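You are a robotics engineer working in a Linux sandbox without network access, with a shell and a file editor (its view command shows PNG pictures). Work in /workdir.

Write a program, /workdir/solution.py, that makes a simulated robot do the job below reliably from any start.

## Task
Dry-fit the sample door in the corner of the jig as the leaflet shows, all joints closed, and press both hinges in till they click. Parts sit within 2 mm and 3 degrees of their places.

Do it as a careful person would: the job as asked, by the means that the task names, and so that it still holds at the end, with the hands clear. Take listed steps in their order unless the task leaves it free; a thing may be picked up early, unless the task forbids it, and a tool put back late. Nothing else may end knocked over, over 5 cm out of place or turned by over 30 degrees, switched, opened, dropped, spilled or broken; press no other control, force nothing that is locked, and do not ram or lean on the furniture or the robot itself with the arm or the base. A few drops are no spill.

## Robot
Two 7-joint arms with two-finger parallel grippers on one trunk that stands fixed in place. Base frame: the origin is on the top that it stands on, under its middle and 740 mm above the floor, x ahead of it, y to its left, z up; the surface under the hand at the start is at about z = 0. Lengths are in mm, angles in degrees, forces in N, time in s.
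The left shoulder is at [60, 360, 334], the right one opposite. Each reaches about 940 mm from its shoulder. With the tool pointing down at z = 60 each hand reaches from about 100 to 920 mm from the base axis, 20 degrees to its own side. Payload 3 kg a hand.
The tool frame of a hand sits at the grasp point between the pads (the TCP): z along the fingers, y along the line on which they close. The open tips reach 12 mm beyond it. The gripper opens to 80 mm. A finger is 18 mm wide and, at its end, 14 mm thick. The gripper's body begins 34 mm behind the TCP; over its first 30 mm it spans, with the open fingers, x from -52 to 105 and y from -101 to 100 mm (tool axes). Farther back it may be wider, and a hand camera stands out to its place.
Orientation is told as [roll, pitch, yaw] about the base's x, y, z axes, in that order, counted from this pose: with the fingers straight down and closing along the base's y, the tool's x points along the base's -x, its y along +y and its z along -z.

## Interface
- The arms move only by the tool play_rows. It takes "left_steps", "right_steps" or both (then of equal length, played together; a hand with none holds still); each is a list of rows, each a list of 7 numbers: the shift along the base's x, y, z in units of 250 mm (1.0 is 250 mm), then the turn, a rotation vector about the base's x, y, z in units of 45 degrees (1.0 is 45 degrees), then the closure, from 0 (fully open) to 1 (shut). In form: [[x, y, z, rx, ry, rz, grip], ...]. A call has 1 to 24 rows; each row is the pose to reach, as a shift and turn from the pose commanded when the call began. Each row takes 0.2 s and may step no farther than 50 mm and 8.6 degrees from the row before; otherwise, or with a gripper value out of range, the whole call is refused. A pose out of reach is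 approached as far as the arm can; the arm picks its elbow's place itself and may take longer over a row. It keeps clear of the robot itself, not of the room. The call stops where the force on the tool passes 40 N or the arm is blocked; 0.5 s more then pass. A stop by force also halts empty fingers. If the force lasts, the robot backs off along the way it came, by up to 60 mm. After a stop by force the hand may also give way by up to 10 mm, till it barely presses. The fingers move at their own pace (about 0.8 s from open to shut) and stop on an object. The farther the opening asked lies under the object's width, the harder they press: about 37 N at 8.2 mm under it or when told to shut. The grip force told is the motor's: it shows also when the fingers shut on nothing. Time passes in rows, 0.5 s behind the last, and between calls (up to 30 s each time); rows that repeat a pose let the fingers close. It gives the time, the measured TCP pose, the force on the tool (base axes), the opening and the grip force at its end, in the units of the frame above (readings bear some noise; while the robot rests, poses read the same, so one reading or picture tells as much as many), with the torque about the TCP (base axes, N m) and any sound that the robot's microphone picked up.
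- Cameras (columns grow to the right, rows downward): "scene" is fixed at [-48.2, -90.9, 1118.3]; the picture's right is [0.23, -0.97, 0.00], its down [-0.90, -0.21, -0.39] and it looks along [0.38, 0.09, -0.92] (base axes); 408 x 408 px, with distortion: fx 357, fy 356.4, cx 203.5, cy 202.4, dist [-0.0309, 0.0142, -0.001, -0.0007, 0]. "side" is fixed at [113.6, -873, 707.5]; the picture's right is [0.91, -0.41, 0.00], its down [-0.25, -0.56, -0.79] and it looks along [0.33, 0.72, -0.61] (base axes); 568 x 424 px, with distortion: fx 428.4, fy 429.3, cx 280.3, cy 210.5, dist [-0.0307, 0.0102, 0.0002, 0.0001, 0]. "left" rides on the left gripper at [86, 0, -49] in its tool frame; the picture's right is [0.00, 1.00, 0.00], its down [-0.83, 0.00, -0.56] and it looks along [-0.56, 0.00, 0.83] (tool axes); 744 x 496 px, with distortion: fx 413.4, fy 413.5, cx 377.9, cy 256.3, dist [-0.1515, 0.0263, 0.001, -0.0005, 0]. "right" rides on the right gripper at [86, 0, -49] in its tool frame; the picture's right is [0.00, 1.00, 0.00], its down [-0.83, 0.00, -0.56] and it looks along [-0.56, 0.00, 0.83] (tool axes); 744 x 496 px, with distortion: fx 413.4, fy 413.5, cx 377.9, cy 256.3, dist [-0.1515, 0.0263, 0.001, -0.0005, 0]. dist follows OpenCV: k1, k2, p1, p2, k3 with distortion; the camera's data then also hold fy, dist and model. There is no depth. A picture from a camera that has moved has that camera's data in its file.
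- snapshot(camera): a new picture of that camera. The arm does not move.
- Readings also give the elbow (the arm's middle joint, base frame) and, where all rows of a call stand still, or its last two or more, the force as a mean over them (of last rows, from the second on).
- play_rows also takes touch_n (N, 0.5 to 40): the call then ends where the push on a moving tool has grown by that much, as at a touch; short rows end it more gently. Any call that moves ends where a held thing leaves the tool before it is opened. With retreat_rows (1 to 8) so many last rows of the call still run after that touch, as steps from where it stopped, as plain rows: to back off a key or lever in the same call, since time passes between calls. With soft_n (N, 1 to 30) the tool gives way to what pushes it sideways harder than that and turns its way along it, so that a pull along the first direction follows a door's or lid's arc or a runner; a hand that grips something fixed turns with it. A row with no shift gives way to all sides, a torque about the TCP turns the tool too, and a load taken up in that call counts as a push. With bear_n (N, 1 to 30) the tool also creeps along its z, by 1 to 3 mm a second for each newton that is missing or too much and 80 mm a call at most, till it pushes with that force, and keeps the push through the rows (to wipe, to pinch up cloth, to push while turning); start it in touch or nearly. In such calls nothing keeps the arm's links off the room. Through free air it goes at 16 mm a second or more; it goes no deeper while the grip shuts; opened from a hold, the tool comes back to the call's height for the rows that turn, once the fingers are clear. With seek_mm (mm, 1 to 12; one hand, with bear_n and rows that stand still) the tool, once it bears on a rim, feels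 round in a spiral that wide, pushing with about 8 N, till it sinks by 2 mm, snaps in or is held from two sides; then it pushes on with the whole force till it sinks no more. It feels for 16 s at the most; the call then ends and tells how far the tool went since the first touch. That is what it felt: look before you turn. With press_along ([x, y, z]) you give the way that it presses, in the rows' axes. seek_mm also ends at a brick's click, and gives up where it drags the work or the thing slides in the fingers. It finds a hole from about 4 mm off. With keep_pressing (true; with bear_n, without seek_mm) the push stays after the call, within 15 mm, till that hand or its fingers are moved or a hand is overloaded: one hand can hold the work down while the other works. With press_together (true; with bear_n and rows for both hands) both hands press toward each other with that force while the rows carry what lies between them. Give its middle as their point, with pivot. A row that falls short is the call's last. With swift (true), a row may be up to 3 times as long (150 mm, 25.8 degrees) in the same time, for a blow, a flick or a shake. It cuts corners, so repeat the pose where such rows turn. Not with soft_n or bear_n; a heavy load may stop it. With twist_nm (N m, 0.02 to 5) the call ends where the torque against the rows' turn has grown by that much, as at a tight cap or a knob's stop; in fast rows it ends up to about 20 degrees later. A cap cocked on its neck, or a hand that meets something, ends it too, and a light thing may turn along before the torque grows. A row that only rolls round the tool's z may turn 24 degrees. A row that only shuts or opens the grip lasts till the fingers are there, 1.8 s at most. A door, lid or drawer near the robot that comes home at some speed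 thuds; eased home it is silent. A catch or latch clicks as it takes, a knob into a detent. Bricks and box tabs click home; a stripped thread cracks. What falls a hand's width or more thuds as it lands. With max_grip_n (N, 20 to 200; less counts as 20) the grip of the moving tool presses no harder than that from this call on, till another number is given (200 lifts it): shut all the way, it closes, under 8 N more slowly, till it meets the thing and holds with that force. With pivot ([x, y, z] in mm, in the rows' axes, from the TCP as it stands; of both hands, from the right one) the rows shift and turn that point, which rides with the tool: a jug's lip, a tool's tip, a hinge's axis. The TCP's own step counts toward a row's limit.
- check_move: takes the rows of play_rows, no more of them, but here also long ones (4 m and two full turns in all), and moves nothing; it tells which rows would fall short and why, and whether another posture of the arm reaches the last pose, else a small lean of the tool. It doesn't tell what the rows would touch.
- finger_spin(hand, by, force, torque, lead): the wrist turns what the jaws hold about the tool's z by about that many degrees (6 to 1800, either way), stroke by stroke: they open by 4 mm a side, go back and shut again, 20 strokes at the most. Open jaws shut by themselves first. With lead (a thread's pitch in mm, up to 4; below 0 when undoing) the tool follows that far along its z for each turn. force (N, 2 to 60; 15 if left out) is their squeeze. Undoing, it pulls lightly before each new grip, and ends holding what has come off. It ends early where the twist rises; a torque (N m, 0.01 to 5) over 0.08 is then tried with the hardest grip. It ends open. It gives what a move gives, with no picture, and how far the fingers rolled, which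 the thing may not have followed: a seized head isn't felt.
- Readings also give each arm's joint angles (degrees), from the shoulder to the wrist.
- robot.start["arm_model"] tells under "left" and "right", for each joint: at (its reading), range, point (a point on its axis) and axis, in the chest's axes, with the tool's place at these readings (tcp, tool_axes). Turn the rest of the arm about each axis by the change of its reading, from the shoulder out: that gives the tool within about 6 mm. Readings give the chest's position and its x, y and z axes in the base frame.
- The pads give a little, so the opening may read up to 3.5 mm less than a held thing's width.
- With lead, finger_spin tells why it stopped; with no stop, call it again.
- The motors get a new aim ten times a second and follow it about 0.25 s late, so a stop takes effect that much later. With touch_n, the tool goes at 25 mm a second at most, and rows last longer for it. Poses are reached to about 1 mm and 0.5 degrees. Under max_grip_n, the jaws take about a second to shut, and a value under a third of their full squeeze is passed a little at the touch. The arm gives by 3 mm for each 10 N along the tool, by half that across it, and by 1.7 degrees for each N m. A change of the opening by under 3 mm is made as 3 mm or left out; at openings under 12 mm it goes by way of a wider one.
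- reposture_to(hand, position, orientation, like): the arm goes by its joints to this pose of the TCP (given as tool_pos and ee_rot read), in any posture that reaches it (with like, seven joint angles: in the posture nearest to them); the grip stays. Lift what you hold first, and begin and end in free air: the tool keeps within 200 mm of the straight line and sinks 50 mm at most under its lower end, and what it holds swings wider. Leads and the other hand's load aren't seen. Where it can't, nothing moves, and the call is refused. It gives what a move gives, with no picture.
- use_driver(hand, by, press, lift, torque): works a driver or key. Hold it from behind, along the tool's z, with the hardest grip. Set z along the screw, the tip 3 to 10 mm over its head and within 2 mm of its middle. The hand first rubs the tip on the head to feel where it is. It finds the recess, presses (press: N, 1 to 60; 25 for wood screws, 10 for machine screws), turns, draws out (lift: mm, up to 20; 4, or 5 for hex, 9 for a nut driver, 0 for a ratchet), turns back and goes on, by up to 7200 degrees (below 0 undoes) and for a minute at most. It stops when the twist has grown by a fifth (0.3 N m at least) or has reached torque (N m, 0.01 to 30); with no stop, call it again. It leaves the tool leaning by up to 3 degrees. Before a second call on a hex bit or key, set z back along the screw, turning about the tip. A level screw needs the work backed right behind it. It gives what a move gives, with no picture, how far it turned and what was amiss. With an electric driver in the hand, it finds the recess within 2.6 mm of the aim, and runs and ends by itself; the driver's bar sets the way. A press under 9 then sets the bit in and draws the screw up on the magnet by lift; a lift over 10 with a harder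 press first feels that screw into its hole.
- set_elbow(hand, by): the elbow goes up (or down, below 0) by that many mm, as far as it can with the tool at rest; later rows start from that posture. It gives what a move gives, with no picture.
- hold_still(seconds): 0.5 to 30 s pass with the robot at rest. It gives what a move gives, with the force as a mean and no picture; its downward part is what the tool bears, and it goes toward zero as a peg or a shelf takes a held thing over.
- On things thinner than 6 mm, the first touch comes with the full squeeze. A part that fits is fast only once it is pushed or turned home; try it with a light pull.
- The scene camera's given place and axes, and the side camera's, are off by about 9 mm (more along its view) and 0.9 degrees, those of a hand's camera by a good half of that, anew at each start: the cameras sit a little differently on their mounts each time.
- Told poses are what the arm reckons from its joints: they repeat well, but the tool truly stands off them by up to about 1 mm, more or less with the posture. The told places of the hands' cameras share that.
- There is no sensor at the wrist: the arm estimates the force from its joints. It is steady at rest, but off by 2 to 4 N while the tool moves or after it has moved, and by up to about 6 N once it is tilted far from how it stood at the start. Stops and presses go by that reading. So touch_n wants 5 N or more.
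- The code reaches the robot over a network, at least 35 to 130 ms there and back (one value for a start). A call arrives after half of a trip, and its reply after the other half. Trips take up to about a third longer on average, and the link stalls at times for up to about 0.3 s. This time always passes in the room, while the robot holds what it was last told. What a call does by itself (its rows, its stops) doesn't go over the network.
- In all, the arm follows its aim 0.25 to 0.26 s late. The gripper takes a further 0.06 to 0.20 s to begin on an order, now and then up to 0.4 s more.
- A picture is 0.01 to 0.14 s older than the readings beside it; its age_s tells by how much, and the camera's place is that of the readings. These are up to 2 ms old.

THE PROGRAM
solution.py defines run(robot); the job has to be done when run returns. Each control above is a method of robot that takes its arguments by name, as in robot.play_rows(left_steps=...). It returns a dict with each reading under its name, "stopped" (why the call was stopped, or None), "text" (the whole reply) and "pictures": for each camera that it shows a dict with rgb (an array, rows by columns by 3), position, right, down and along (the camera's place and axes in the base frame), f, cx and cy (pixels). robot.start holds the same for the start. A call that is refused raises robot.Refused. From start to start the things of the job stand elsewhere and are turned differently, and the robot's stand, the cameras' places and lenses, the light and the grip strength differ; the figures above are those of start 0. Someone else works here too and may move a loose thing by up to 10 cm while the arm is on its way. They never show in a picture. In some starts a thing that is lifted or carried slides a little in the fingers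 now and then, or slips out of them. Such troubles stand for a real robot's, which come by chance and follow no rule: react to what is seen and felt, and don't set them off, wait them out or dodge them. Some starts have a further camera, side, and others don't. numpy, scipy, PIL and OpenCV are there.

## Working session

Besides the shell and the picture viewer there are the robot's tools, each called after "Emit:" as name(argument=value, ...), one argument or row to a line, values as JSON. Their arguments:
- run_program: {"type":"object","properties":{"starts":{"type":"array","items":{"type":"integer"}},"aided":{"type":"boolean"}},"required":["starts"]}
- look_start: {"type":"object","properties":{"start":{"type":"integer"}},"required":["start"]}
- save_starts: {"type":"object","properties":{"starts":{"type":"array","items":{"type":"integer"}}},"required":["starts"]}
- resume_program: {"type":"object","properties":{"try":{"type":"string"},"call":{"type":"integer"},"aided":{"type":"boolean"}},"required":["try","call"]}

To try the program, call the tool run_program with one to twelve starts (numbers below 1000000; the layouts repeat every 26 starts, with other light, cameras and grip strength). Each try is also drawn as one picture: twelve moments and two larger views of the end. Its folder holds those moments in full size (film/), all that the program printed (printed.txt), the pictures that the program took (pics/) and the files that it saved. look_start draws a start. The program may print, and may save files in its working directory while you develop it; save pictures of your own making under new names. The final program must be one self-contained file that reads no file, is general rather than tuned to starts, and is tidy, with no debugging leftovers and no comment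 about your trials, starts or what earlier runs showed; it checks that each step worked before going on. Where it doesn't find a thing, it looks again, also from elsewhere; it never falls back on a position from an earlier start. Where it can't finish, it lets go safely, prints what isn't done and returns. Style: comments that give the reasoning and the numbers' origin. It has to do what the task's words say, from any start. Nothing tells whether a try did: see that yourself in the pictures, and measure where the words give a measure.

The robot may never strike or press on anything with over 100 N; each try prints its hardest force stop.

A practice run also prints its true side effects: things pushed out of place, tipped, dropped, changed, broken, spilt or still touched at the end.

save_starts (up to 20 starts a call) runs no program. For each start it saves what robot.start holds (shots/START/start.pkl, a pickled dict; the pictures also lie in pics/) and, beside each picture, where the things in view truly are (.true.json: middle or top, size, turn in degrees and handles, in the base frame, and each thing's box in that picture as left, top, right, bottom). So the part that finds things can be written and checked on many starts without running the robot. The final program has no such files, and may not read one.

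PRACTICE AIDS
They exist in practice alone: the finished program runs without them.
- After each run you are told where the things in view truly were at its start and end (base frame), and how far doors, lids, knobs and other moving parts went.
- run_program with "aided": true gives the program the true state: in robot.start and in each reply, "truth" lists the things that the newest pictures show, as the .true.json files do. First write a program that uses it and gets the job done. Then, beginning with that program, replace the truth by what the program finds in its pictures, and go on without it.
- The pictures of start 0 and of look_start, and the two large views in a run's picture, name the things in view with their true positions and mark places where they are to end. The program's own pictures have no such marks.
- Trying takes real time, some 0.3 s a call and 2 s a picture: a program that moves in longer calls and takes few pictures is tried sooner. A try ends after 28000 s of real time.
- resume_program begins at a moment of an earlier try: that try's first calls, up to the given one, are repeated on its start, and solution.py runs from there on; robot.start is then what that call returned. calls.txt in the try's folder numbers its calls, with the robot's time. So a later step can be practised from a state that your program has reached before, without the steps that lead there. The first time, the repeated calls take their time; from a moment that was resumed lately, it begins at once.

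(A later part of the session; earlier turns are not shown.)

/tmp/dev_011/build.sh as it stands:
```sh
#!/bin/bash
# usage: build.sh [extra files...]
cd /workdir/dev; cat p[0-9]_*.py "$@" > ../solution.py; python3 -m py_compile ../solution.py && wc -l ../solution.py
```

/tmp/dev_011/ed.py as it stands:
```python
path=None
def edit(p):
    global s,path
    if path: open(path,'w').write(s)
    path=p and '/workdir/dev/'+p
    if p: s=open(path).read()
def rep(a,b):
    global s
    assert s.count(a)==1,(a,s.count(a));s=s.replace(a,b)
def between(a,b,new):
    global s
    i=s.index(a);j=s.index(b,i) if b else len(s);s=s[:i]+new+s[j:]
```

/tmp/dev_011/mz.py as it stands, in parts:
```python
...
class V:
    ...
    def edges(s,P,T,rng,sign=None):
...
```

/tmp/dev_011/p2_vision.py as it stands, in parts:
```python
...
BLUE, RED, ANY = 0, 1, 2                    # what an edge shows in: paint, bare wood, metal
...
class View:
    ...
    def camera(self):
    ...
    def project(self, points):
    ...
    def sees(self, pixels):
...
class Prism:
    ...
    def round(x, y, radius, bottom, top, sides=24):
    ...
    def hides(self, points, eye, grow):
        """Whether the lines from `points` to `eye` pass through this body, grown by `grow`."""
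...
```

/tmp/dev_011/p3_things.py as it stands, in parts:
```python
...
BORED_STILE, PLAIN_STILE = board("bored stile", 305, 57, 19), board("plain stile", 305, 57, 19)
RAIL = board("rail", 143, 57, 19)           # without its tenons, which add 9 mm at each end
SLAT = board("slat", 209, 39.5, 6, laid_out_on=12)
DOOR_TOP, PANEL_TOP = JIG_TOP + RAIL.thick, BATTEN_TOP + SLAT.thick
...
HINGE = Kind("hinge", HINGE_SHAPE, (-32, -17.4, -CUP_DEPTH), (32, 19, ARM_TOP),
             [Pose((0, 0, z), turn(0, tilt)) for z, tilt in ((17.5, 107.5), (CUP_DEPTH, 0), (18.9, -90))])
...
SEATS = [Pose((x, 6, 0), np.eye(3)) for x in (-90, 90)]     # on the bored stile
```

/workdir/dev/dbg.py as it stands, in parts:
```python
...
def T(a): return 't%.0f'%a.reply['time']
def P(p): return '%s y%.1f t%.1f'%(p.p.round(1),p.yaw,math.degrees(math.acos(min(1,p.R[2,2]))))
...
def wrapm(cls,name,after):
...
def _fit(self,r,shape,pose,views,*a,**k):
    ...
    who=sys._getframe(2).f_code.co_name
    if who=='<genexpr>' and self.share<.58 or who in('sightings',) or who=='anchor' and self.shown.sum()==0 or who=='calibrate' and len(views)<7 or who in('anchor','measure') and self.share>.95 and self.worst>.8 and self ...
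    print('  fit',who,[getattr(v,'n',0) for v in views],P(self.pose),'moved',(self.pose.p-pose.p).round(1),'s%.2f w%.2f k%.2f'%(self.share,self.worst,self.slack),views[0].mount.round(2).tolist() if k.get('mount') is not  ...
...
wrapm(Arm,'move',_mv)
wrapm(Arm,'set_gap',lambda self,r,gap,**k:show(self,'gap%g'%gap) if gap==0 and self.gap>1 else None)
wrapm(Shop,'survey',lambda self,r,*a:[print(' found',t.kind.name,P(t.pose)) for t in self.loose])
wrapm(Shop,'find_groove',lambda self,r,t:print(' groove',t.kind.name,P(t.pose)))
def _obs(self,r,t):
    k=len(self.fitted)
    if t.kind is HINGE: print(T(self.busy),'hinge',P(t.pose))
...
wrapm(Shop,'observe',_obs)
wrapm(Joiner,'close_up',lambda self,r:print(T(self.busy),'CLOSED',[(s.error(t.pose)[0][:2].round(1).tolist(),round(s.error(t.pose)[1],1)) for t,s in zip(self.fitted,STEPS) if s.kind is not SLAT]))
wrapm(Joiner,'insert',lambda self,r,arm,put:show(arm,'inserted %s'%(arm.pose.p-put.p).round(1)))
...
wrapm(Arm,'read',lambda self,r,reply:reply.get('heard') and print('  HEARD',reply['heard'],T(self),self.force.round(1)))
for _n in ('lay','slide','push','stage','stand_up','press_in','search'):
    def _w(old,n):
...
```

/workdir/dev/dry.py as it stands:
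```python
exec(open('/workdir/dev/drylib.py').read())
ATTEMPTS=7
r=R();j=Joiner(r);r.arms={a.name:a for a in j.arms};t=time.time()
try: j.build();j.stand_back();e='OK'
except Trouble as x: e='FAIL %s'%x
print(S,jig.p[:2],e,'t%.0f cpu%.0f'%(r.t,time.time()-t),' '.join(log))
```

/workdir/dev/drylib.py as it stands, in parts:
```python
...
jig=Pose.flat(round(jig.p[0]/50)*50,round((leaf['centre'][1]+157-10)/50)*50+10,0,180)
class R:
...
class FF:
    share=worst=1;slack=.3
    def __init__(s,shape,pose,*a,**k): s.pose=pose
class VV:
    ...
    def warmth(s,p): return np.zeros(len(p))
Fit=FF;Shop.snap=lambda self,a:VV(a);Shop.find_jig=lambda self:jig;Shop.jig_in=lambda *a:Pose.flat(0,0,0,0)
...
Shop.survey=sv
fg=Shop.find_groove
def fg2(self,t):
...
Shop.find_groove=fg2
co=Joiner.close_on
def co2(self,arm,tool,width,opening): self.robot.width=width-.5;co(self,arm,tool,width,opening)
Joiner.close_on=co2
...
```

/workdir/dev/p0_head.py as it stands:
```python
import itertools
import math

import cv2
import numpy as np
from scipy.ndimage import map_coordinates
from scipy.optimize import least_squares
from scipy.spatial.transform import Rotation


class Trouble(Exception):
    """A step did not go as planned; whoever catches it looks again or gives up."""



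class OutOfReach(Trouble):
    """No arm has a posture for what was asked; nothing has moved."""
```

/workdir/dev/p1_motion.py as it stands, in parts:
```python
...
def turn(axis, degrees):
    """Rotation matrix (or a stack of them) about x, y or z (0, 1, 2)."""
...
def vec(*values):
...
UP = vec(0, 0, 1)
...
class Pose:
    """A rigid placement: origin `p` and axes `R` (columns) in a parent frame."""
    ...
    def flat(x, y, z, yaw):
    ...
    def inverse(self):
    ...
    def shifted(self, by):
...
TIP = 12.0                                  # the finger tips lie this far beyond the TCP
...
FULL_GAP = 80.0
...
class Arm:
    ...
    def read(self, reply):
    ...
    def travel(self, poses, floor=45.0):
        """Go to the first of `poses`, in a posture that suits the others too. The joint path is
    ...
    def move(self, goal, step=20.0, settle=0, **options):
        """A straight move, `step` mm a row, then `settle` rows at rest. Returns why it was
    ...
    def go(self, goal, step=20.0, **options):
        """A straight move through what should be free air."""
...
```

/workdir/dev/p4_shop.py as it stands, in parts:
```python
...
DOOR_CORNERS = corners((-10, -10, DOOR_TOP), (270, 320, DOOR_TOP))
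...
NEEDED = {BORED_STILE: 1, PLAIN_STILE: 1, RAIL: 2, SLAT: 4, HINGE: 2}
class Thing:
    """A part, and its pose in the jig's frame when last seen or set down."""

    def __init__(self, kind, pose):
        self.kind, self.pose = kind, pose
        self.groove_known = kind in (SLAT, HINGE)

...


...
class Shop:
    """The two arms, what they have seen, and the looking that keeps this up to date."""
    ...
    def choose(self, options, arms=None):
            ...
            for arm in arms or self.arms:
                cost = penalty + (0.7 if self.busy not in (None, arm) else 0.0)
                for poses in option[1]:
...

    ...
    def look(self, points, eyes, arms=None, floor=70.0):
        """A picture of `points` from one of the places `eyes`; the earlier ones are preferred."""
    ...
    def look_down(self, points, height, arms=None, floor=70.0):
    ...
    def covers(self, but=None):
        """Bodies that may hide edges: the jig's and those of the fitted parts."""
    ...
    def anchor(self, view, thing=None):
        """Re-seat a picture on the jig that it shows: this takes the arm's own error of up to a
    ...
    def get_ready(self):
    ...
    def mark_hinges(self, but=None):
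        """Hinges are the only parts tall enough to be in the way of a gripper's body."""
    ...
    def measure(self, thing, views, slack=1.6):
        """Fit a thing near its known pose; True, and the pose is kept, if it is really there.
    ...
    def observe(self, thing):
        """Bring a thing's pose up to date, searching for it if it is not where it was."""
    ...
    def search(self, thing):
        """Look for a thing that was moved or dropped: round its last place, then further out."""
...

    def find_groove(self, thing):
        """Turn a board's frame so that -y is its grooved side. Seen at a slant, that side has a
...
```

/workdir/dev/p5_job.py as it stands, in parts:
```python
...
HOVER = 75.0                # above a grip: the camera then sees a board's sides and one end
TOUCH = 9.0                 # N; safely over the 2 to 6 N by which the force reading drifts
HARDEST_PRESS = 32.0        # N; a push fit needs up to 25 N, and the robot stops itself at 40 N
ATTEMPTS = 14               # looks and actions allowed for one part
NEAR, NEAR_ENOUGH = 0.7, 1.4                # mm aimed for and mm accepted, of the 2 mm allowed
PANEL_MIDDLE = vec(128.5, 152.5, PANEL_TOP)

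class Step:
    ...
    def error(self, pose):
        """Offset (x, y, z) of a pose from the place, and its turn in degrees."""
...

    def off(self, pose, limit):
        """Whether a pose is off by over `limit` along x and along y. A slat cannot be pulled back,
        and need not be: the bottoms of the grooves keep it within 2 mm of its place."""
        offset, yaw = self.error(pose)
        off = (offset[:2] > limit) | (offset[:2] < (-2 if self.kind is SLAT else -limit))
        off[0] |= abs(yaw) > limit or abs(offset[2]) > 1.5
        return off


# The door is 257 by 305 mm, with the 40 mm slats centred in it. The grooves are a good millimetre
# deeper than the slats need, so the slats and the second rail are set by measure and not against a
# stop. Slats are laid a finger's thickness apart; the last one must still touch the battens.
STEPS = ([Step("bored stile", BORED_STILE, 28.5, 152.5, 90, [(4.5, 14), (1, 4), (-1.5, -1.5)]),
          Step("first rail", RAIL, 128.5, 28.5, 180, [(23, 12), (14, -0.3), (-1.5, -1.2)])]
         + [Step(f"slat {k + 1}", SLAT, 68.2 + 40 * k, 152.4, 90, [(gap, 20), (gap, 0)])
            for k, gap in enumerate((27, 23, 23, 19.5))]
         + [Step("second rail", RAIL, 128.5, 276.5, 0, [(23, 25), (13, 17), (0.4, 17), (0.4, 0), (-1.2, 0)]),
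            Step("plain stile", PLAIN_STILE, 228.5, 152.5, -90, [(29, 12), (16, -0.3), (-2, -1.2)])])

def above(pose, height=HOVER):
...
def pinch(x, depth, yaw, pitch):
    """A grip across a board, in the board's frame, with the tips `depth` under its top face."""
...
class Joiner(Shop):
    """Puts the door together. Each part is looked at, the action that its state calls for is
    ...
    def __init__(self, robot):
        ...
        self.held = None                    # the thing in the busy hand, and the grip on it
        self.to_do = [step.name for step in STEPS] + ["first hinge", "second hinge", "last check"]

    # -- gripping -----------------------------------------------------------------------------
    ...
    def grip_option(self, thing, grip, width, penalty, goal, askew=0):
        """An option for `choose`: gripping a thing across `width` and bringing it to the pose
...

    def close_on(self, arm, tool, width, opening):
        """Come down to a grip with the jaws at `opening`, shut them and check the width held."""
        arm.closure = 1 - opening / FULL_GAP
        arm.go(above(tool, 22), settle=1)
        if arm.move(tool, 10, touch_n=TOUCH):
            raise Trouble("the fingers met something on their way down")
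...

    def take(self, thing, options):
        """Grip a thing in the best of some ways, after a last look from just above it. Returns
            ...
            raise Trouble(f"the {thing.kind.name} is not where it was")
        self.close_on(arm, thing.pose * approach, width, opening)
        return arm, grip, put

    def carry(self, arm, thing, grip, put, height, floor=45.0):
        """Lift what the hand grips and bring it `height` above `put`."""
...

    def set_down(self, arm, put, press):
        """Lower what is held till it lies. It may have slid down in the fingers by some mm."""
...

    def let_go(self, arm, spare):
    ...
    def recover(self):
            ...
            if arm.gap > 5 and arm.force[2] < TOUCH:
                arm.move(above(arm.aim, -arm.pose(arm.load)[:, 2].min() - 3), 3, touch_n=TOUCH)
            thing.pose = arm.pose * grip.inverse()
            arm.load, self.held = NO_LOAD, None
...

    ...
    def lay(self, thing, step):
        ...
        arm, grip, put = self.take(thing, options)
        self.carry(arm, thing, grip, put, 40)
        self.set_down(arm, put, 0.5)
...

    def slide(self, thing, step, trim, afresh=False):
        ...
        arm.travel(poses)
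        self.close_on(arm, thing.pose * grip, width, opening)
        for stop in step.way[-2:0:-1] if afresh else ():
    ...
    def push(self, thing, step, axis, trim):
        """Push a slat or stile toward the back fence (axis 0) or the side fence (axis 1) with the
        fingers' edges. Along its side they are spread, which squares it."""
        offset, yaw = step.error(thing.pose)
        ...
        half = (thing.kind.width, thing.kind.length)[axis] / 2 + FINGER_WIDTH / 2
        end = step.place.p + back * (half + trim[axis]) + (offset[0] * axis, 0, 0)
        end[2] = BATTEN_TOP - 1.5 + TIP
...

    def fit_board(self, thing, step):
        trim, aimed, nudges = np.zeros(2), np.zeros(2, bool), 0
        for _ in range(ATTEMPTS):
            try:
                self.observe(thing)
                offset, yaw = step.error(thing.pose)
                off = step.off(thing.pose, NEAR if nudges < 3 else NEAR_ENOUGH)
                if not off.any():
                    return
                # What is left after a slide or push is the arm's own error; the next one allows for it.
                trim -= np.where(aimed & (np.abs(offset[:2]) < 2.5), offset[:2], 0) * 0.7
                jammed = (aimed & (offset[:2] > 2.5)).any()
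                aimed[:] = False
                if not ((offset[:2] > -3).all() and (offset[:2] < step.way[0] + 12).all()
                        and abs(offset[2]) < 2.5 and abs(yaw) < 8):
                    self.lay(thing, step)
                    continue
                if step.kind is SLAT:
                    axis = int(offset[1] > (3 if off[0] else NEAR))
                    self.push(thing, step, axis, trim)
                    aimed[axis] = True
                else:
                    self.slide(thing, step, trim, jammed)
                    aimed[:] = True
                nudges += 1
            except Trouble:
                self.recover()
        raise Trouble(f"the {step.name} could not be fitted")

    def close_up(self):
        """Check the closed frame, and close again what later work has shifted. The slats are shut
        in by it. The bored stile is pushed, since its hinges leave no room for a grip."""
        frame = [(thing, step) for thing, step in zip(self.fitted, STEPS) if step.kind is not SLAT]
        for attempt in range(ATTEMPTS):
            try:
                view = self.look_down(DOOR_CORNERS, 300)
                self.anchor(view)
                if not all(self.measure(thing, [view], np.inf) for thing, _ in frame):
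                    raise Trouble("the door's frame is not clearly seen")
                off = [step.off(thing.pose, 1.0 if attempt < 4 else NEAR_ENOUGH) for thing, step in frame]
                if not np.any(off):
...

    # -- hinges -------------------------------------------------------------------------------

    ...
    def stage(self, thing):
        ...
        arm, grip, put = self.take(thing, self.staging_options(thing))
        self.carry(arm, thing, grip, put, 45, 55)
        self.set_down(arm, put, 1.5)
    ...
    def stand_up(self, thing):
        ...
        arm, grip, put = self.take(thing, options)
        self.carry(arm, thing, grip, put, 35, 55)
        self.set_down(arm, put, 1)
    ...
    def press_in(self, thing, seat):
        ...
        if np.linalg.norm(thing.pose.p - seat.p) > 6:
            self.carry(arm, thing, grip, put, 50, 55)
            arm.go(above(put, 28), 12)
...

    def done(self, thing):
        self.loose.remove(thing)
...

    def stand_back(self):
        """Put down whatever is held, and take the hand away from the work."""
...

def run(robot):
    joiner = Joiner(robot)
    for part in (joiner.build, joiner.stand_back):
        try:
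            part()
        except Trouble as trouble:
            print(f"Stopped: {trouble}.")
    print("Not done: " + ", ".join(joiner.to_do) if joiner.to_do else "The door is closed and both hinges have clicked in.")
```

```bash
cd /workdir && python3 - <<'E'
exec(open('dev/ed.py').read())
edit('p0_head.py')
rep('''gives up."""



class''','''gives up."""


class''')
rep('''nothing has moved."""
''','''nothing has moved."""

''')
edit('p4_shop.py')
rep('''    """A part, and its pose in the jig's frame when last seen or set down."""

    def __init__(self, kind, pose):
        self.kind, self.pose = kind, pose
''','''    """A part, and its poses in the jig's frame when first seen and when last seen or set down."""

    def __init__(self, kind, pose):
        self.kind, self.home, self.pose = kind, pose, pose
''')
rep("(0.7 if self.busy not in (None, arm) else 0.0)","(1.5 if self.busy not in (None, arm) else 0.0)")
between("    def find_groove(self",None,'''    def shows_groove(self, thing, side):
        """Look at one long side of a board at a slant. A groove is a band of bare wood between two
        painted ones, warmer than both by 0.25 or more. None if that side is not to be seen."""
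        face = side * thing.kind.width / 2
        bands = vec(*[[(x, face, z) for x in range(-60, 61, 5)] for z in (-3, -10.5, -16)])
        eyes = [thing.pose((x, face + side * out, out * 1.2)) for out in (105, 160) for x in (0, 50, -50, 100, -100)]
        try:
            view = self.look(thing.pose(bands[0]), eyes)
        except Trouble:
            return None
        seen = Thing(thing.kind, thing.pose)
        if not self.measure(seen, [view], np.inf):
            return None
        points = seen.pose(bands)
        shown = view.sees(view.project(points)).all(0)
        for place, body in self.covers(thing) + [(t.pose, t.kind.body) for t in self.loose if t is not thing]:
            shown &= ~body.hides(place.inverse()(points[2]), place.inverse()(view.camera.p), 0)
        if shown.sum() < 8:
            return None
        upper, middle, lower = np.median(view.warmth(points[:, shown] + UP * vec(-2, 0, 2)[:, None, None, None]), 2).T
        return (middle - np.maximum(upper, lower)).max() > 0.15

    def find_groove(self, thing):
        """Turn a board's frame so that -y is its grooved side. Only a groove that was seen settles
        this; a plain side gives a guess, which is checked once the board lies on the jig."""
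        guess = -1
        for side in sorted((-1, 1), key=lambda side: -side * thing.pose.R[0, 1]):
            grooved = self.shows_groove(thing, side)
            if grooved is not None:
                guess = side if grooved else -side
            if grooved:
                thing.groove_known = True
                break
        thing.pose = thing.pose * Pose.flat(0, 0, 0, 90 + 90 * guess)
''')
edit('p5_job.py')
rep('''NEAR, NEAR_ENOUGH = 0.7, 1.4                # mm aimed for and mm accepted, of the 2 mm allowed
''','''NEAR, NEAR_ENOUGH = 0.8, 1.4                # mm aimed for and mm accepted, of the 2 mm allowed
''')
between("    def off(self, pose, limit):","# The door is 257",'''    def off(self, pose, limit):
        """Whether a pose is off by over `limit` along x and along y. Where a fence or a groove's
        bottom stops the part, a little beyond is the camera's error. A slat that stands a little
        proud is left to the second rail."""
        offset, yaw = self.error(pose)
        stopped = (self.way[-1] < 0) | (self.kind is SLAT)
        off = (offset[:2] > (limit, 2.5 if self.kind is SLAT else limit)) | (offset[:2] < np.where(stopped, -2, -limit))
        off[0] |= abs(yaw) > limit or abs(offset[2]) > 1.5
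        return off

    def under_way(self, pose):
        """Whether a part lies where it can be slid home from."""
        offset, yaw = self.error(pose)
        return ((offset[:2] > -3).all() and (offset[:2] < self.way[0] + 12).all()
                and abs(offset[2]) < 2.5 and abs(yaw) < 8)


''')
rep('''        self.to_do = [step.name for step in STEPS] + ["first hinge", "second hinge", "last check"]
''','''        self.closed = False                 # whether the last look showed every joint closed

    @property
    def boards(self):
        return [thing for thing in self.fitted if thing.kind is not HINGE]
''')
rep('''    def close_on(self, arm, tool, width, opening):
        """Come down to a grip with the jaws at `opening`, shut them and check the width held."""
        arm.closure = 1 - opening / FULL_GAP
        arm.go(above(tool, 22), settle=1)
''','''    def close_on(self, arm, thing, tool, width, opening):
        """Come down to a grip with the jaws at `opening`, shut them and check the width held. The
        thing may have been moved meanwhile, so the tips feel their way from above its top."""
        arm.closure = 1 - opening / FULL_GAP
        top = max(DOOR_TOP, thing.pose(thing.kind.corners)[:, 2].max())
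        arm.go(above(tool, max(20, top + 5 + TIP - tool.p[2])), settle=1)
''')
rep("self.close_on(arm, thing.pose * approach, width, opening)","self.close_on(arm, thing, thing.pose * approach, width, opening)")
rep("self.close_on(arm, thing.pose * grip, width, opening)","self.close_on(arm, thing, thing.pose * grip, width, opening)")
between("    def carry(self","    def set_down(",'''    def carry(self, arm, thing, grip, put):
        """Lift what the hand grips and bring it over `put`. It may swivel between the pads, so it
        is taken to reach as far as it would with 10 degrees either way."""
        outline = grip.inverse()(thing.kind.outline)
        arm.load, self.held = np.vstack([outline @ turn(1, swivel) for swivel in (-10, 10)]), (thing, grip)
        start, end = (above(pose, max(40, CARRY_FLOOR + 4 - pose(arm.load)[:, 2].min())) for pose in (arm.aim, put))
        arm.go(start, 12)
        arm.travel([end, put, above(put)], CARRY_FLOOR)
        if arm.gap < 5:
            raise Trouble(f"the {thing.kind.name} has slipped out")

''')
rep('''TOUCH = 9.0 ''','''CARRY_FLOOR = DOOR_TOP + 14                 # what is carried stays above this
TOUCH = 9.0 ''')
rep("self.carry(arm, thing, grip, put, 40)","self.carry(arm, thing, grip, put)")
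rep("self.carry(arm, thing, grip, put, 45, 55)","self.carry(arm, thing, grip, put)")
rep("self.carry(arm, thing, grip, put, 35, 55)","self.carry(arm, thing, grip, put)")
rep("self.carry(arm, thing, grip, put, 50, 55)","self.carry(arm, thing, grip, put)")
rep('''                arm.move(above(arm.aim, -arm.pose(arm.load)[:, 2].min() - 3), 3, touch_n=TOUCH)
''','''                lowest = (arm.pose * grip.inverse())(thing.kind.corners)[:, 2].min()
                arm.move(above(arm.aim, -lowest - 3), 3, touch_n=TOUCH)
''')
rep('''        fingers' edges. Along its side they are spread, which squares it."""''','''        fingers' edges. Along its side they are spread, which squares it. At a slat's end they are
        shut, and keep 7 mm off its middle: the first slat lies partly under the stile's lip."""''')
rep("(offset[0] * axis, 0, 0)","((offset[0] + 7) * axis, 0, 0)")
between("    def fit_board(self","    # -- hinges",'''    def fit_board(self, thing, step):
        trim, aimed, nudges = np.zeros(2), np.zeros(2, bool), 0
        for _ in range(ATTEMPTS):
            try:
                self.observe(thing)
                offset = step.error(thing.pose)[0][:2]
                off = step.off(thing.pose, NEAR if nudges < 3 else NEAR_ENOUGH)
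                if not off.any():
                    return
                # What is left after a slide or push is the arm's own error; the next one allows for it.
                trim -= 0.7 * offset * (aimed & off & (np.abs(offset) < 2.5))
                jammed = (aimed & (offset > 2.5)).any()
                aimed[:] = False
                if not step.under_way(thing.pose):
                    self.lay(thing, step)
                    continue
                if step.kind is SLAT:
                    axis = int(offset[1] > 2.5)
                    self.push(thing, step, axis, trim)
                    aimed[axis] = True
                else:
                    self.slide(thing, step, trim, jammed)
                    aimed[:] = True
                    thing.groove_known &= not jammed
                nudges += 1
            except Trouble:
                self.recover()
        raise Trouble(f"the {step.name} could not be fitted")

    def take_out(self, thing, step):
        """Undo a step: draw the part out the way it went in, and put it back where it was found."""
        options = [self.grip_option(thing, pinch(0, 4.6, yaw, pitch), thing.kind.width, pitch / 3,
                                    thing.home * Pose.flat(0, 0, 0, flip))
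                   for yaw, flip, pitch in itertools.product((0, 180), (0, 180), (0, 12, 24))]
        arm, grip, put = self.take(thing, options)
        offset = step.error(thing.pose)[0][:2]
        for stop in step.way[::-1]:
            arm.move(arm.aim.shifted((*np.maximum(0, stop - offset), 0)), 3, touch_n=20)
            offset = np.maximum(offset, stop)
        self.fitted.remove(thing)
        self.loose.append(thing)
        self.carry(arm, thing, grip, put)
        self.set_down(arm, put, 0.5)
        thing.pose = put * grip.inverse()
        self.let_go(arm, 2.2)

    def review(self):
        """Look at the door so far. If a part has been knocked out of it, those that came later are
        taken out too, so that the work can go on from there in the leaflet's order."""
        view = self.look_down(DOOR_CORNERS, 300)
        self.anchor(view)
        for k, (thing, step) in enumerate(zip(self.boards, STEPS)):
            fit = Fit(step.kind.shape, step.place, [view], (5, 5, 0, 0, 0, 2), self.covers(thing))
            if fit.hits.sum() > 0.55 * fit.shown.sum() - 3:
                thing.pose = fit.pose
                continue
            self.search(thing)
            if np.abs(step.error(thing.pose)[0]).max() > 12 or not step.under_way(thing.pose):
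                for later in list(zip(self.boards, STEPS))[:k:-1]:
                    self.take_out(*later)
                self.fitted.remove(thing)
                self.loose.append(thing)
                return

    def close_up(self, limit):
        """Close one joint of the finished frame that has opened by over `limit`; False if there is
        none. The stiles hold the rails lengthways, and the frame holds the slats. The bored stile
        is pushed, since its hinges leave no room for a grip."""
        frame = [(thing, step) for thing, step in zip(self.boards, STEPS) if step.kind is not SLAT]
        off = [step.off(thing.pose, limit) & (step.kind is not RAIL, True) for thing, step in frame]
        if not np.any(off):
            return False
        # The plain stile drives all the others before it to the back fence.
        k = next((k for k in range(3) if off[k][1]), 3)
        if k == 0:
            self.push(*frame[0], 1, vec(0, -1.2))
        else:
            self.slide(*frame[k], np.zeros(2))
        return True

''')
between("    def done(self","    def stand_back(",'''    def fit_next(self):
        count = len(self.boards)
        thing = self.next_loose(STEPS[count].kind if count < len(STEPS) else HINGE)
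        if thing.kind is HINGE:
            self.fit_hinge(thing, self.boards[0].pose * SEATS[len(self.fitted) - count])
        else:
            self.fit_board(thing, STEPS[count])
        self.loose.remove(thing)
        self.fitted.append(thing)
        self.mark_hinges()

    def build(self):
        """Look at the door and do the first thing that it lacks, until it lacks nothing. A gap
        that will not close is given up by and by, so that it does not hold up the hinges."""
        self.get_ready()
        troubles, limit = 0, 1.0
        while troubles < 6:
            try:
                if self.fitted:
                    self.review()
                if len(self.boards) == len(STEPS):
                    limit += 0.12
                    if limit < 2 and self.close_up(limit):
                        continue
                if len(self.fitted) == sum(NEEDED.values()):
                    self.closed = limit < 2
                    return
                self.fit_next()
            except Trouble as trouble:
                print(f"Setback: {trouble}.")
                troubles += 1
                self.recover()

''')
between("def run(robot):",None,'''def run(robot):
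    joiner = Joiner(robot)
    for part in (joiner.build, joiner.stand_back):
        try:
            part()
        except Trouble as trouble:
            print(f"Stopped: {trouble}.")
    boards = len(joiner.boards)
    to_do = [step.name for step in STEPS[boards:]] + ["first hinge", "second hinge"][len(joiner.fitted) - boards:]
    to_do += [] if joiner.closed else ["a last look that shows all joints closed"]
    print("Not done: " + ", ".join(to_do) if to_do else "The door is closed and both hinges have clicked in.")
''')
edit('dbg.py')
rep('''wrapm(Joiner,'close_up',lambda self,r:print(T(self.busy),'CLOSED',[(s.error(t.pose)[0][:2].round(1).tolist(),round(s.error(t.pose)[1],1)) for t,s in zip(self.fitted,STEPS) if s.kind is not SLAT]))''',
'''wrapm(Joiner,'review',lambda self,r:print(T(self.busy),'REVIEW',' '.join('(%.1f %.1f %.1f)'%(*s.error(t.pose)[0][:2],s.error(t.pose)[1]) for t,s in zip(self.boards,STEPS))))
wrapm(Shop,'shows_groove',lambda self,r,t,side:r is None and print('  side not seen',side))''')
rep("who in('anchor','measure') and self.share>.95 and self.worst>.8 and self.slack<1.5","who=='anchor' and (self.share>.6 or self.shown.sum()<20) or who=='measure' and self.share>(.62 if shape.kind==ANY else .85) and self.worst>.5 or who=='review' and self.hits.sum()>=.8*self.shown.sum()")
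rep("who=='<genexpr>' and self.share<.58","who=='<genexpr>' and self.share<.75")
rep("print(' groove',t.kind.name,P(t.pose))","print(' groove',t.kind.name,P(t.pose),t.groove_known)")
rep("k=len(self.fitted)","k=len(self.boards)")
rep("'press_in','search')","'press_in','search','take_out')")
rep("if gap==0 and self.gap>1 else None","if gap==0 and 1<self.gap<30 else None")
edit('drylib.py')
between("fg=Shop.find_groove","co=Joiner","Shop.shows_groove=lambda self,t,side:side==-1\n")
rep("def co2(self,arm,tool,width,opening): self.robot.width=width-.5;co(self,arm,tool,width,opening)","def co2(self,arm,thing,tool,width,opening): self.robot.width=width-.5;co(self,arm,thing,tool,width,opening)")
rep("share=worst=1;slack=.3","share=worst=1;slack=.3;hits=shown=np.ones(30)")
edit(None)
E
export OMP_NUM_THREADS=1; printf '%s\n' 0 8 23 14 | xargs -P2 -I{} sh -c 'python3 dev/dry.py {} > /tmp/dry_{}.txt 2>&1'; for s in 0 8 23 14; do grep -v jump /tmp/dry_$s.txt | sed 's/calibrate:NONE //g' | cut -c1-420; done
```

```text
0 [500. 110.] OK t725 cpu13 lay:r2 sli:r3 lay:l2 sli:l1 lay:r1 pus:r0 lay:r4 pus:r0 lay:r6 pus:r0 lay:r10 pus:r1 lay:l9 sli:l1 lay:l5 sli:l1 sta:r4 sta:r2 pre:r1 sta:r9 sta:r3 pre:r0
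8 [500. 260.] OK t774 cpu17 cal:l11 lay:l6 sli:l1 lay:l5 sli:r1 lay:r1 pus:r1 lay:l1 pus:l1 lay:l1 pus:r0 lay:r24 pus:r1 lay:l6 sli:l1 lay:l6 sli:r1 sta:r4 sta:r4 pre:l2 sta:r20 sta:l2 pre:l1
23 [500. 660.] OK t799 cpu18 cal:l10 <the right camera could not be calibrated> <the right camera could not be calibrated> <the right camera could not be calibrated> lay:l1 sli:l1 lay:l1 sli:l2 lay:l2 pus:l4 lay:l6 pus:l11 lay:l9 pus:l8 lay:l9 pus:l7 lay:l6 sli:l11 lay:l7 sli:l16 sta:l5 sta:l1 pre:l3 sta:l18 sta:l8 pre:l8
14 [500. 260.] OK t749 cpu13 cal:l11 lay:l6 sli:l1 lay:l5 sli:r1 lay:r6 pus:r1 lay:l1 pus:l1 lay:l1 pus:r0 lay:r6 pus:r1 lay:l19 sli:l1 lay:l6 sli:r1 sta:r5 sta:r4 pre:l2 sta:r7 sta:l2 pre:l1
```

```bash
cd /workdir && python3 - <<'E'
exec(open('dev/ed.py').read())
edit('p5_job.py')
between("    def close_up(self","    # -- hinges",'''    def open_joint(self, limit):
        """The part of a finished frame to bear on if a joint has opened by over `limit`, as (thing,
        step), or None. The stiles hold the rails lengthways, and the frame holds the slats."""
        if len(self.boards) < len(STEPS):
            return None
        frame = [(thing, step) for thing, step in zip(self.boards, STEPS) if step.kind is not SLAT]
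        off = [step.off(thing.pose, limit) & (step.kind is not RAIL, True) for thing, step in frame]
        # The plain stile drives all the others before it to the back fence.
        return frame[next((k for k in range(3) if off[k][1]), 3)] if np.any(off) else None

    def close_up(self, thing, step):
        if step.kind is BORED_STILE:        # its hinges leave no room for a grip
            self.push(thing, step, 1, vec(0, -1.2))
        else:
            self.slide(thing, step, np.zeros(2))

''')
between("    def build(self","    def stand_back(",'''    def build(self):
        """Look at the door and do the first thing that it lacks, until it lacks nothing. A gap
        that will not close is given up by and by, so that it does not hold up the hinges."""
        self.get_ready()
        closings = troubles = 0
        for _ in range(ROUNDS):
            try:
                if self.fitted:
                    self.review()
                joint = self.open_joint(min(1 + 0.15 * closings, 1.8))
                if joint and closings < 8:
                    closings += 1
                    self.close_up(*joint)
                elif len(self.fitted) < sum(NEEDED.values()):
                    self.fit_next()
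                else:
                    self.closed = not joint
                    return
            except Trouble:
                troubles += 1
                if troubles > 4:
                    raise
                self.recover()

''')
rep('''ATTEMPTS = 14               # looks and actions allowed for one part
''','''ATTEMPTS = 12               # looks and actions allowed for one part
ROUNDS = 36                 # looks at the whole door; eleven do if nothing goes wrong
''')
edit('dbg.py')
rep("CNT=[0]","""CNT=[0]
_print=print;_log=open('log.txt','w')
def print(*a):
    _print(*a,file=_log,flush=True)
    if str(a[0]).startswith(('Not done','The door is','Stopped')): _print(*a)""")
edit(None)
E
cat > dev/sum.sh <<'E'
#!/bin/bash
# usage: sum.sh RUN : one block per start with its setbacks
for d in /workdir/runs/$(printf %03d $1)_*; do echo "== $(basename $d) $(tail -1 $d/log.txt | cut -c1-60) | acts: $(grep '^ >' $d/log.txt | awk '{print $2}' | sort | uniq -c | awk '{printf "%s %s ",$2,$1}')"; grep -n "TROUBLE" $d/log.txt | cut -c1-110 | head -${2:-8}; grep REVIEW $d/log.txt | tail -1; done
E
chmod +x dev/sum.sh; export OMP_NUM_THREADS=1; python3 dev/dry.py 3 | cut -c1-200; dev/build.sh dbg.py
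```

```text
   !! jump right [ 565.8 -115.   400. ] ['get_ready', 'build', '<module>'] [ 21.   5.   5. 119.  -1.  56.  26.] [-56.   2.  83. 108.  -2.  72.  27.]
3 [500. 310.] OK t784 cpu17 cal:l20 lay:l13 sli:l3 lay:l6 sli:r1 lay:r5 pus:r1 lay:l1 pus:r0 lay:r5 pus:r1 lay:r6 pus:r1 lay:l6 sli:l1 lay:l8 sli:r1 sta:r1 sta:l2 pre:l5 sta:r5 sta:l2 pre:l3
1729 ../solution.py
```

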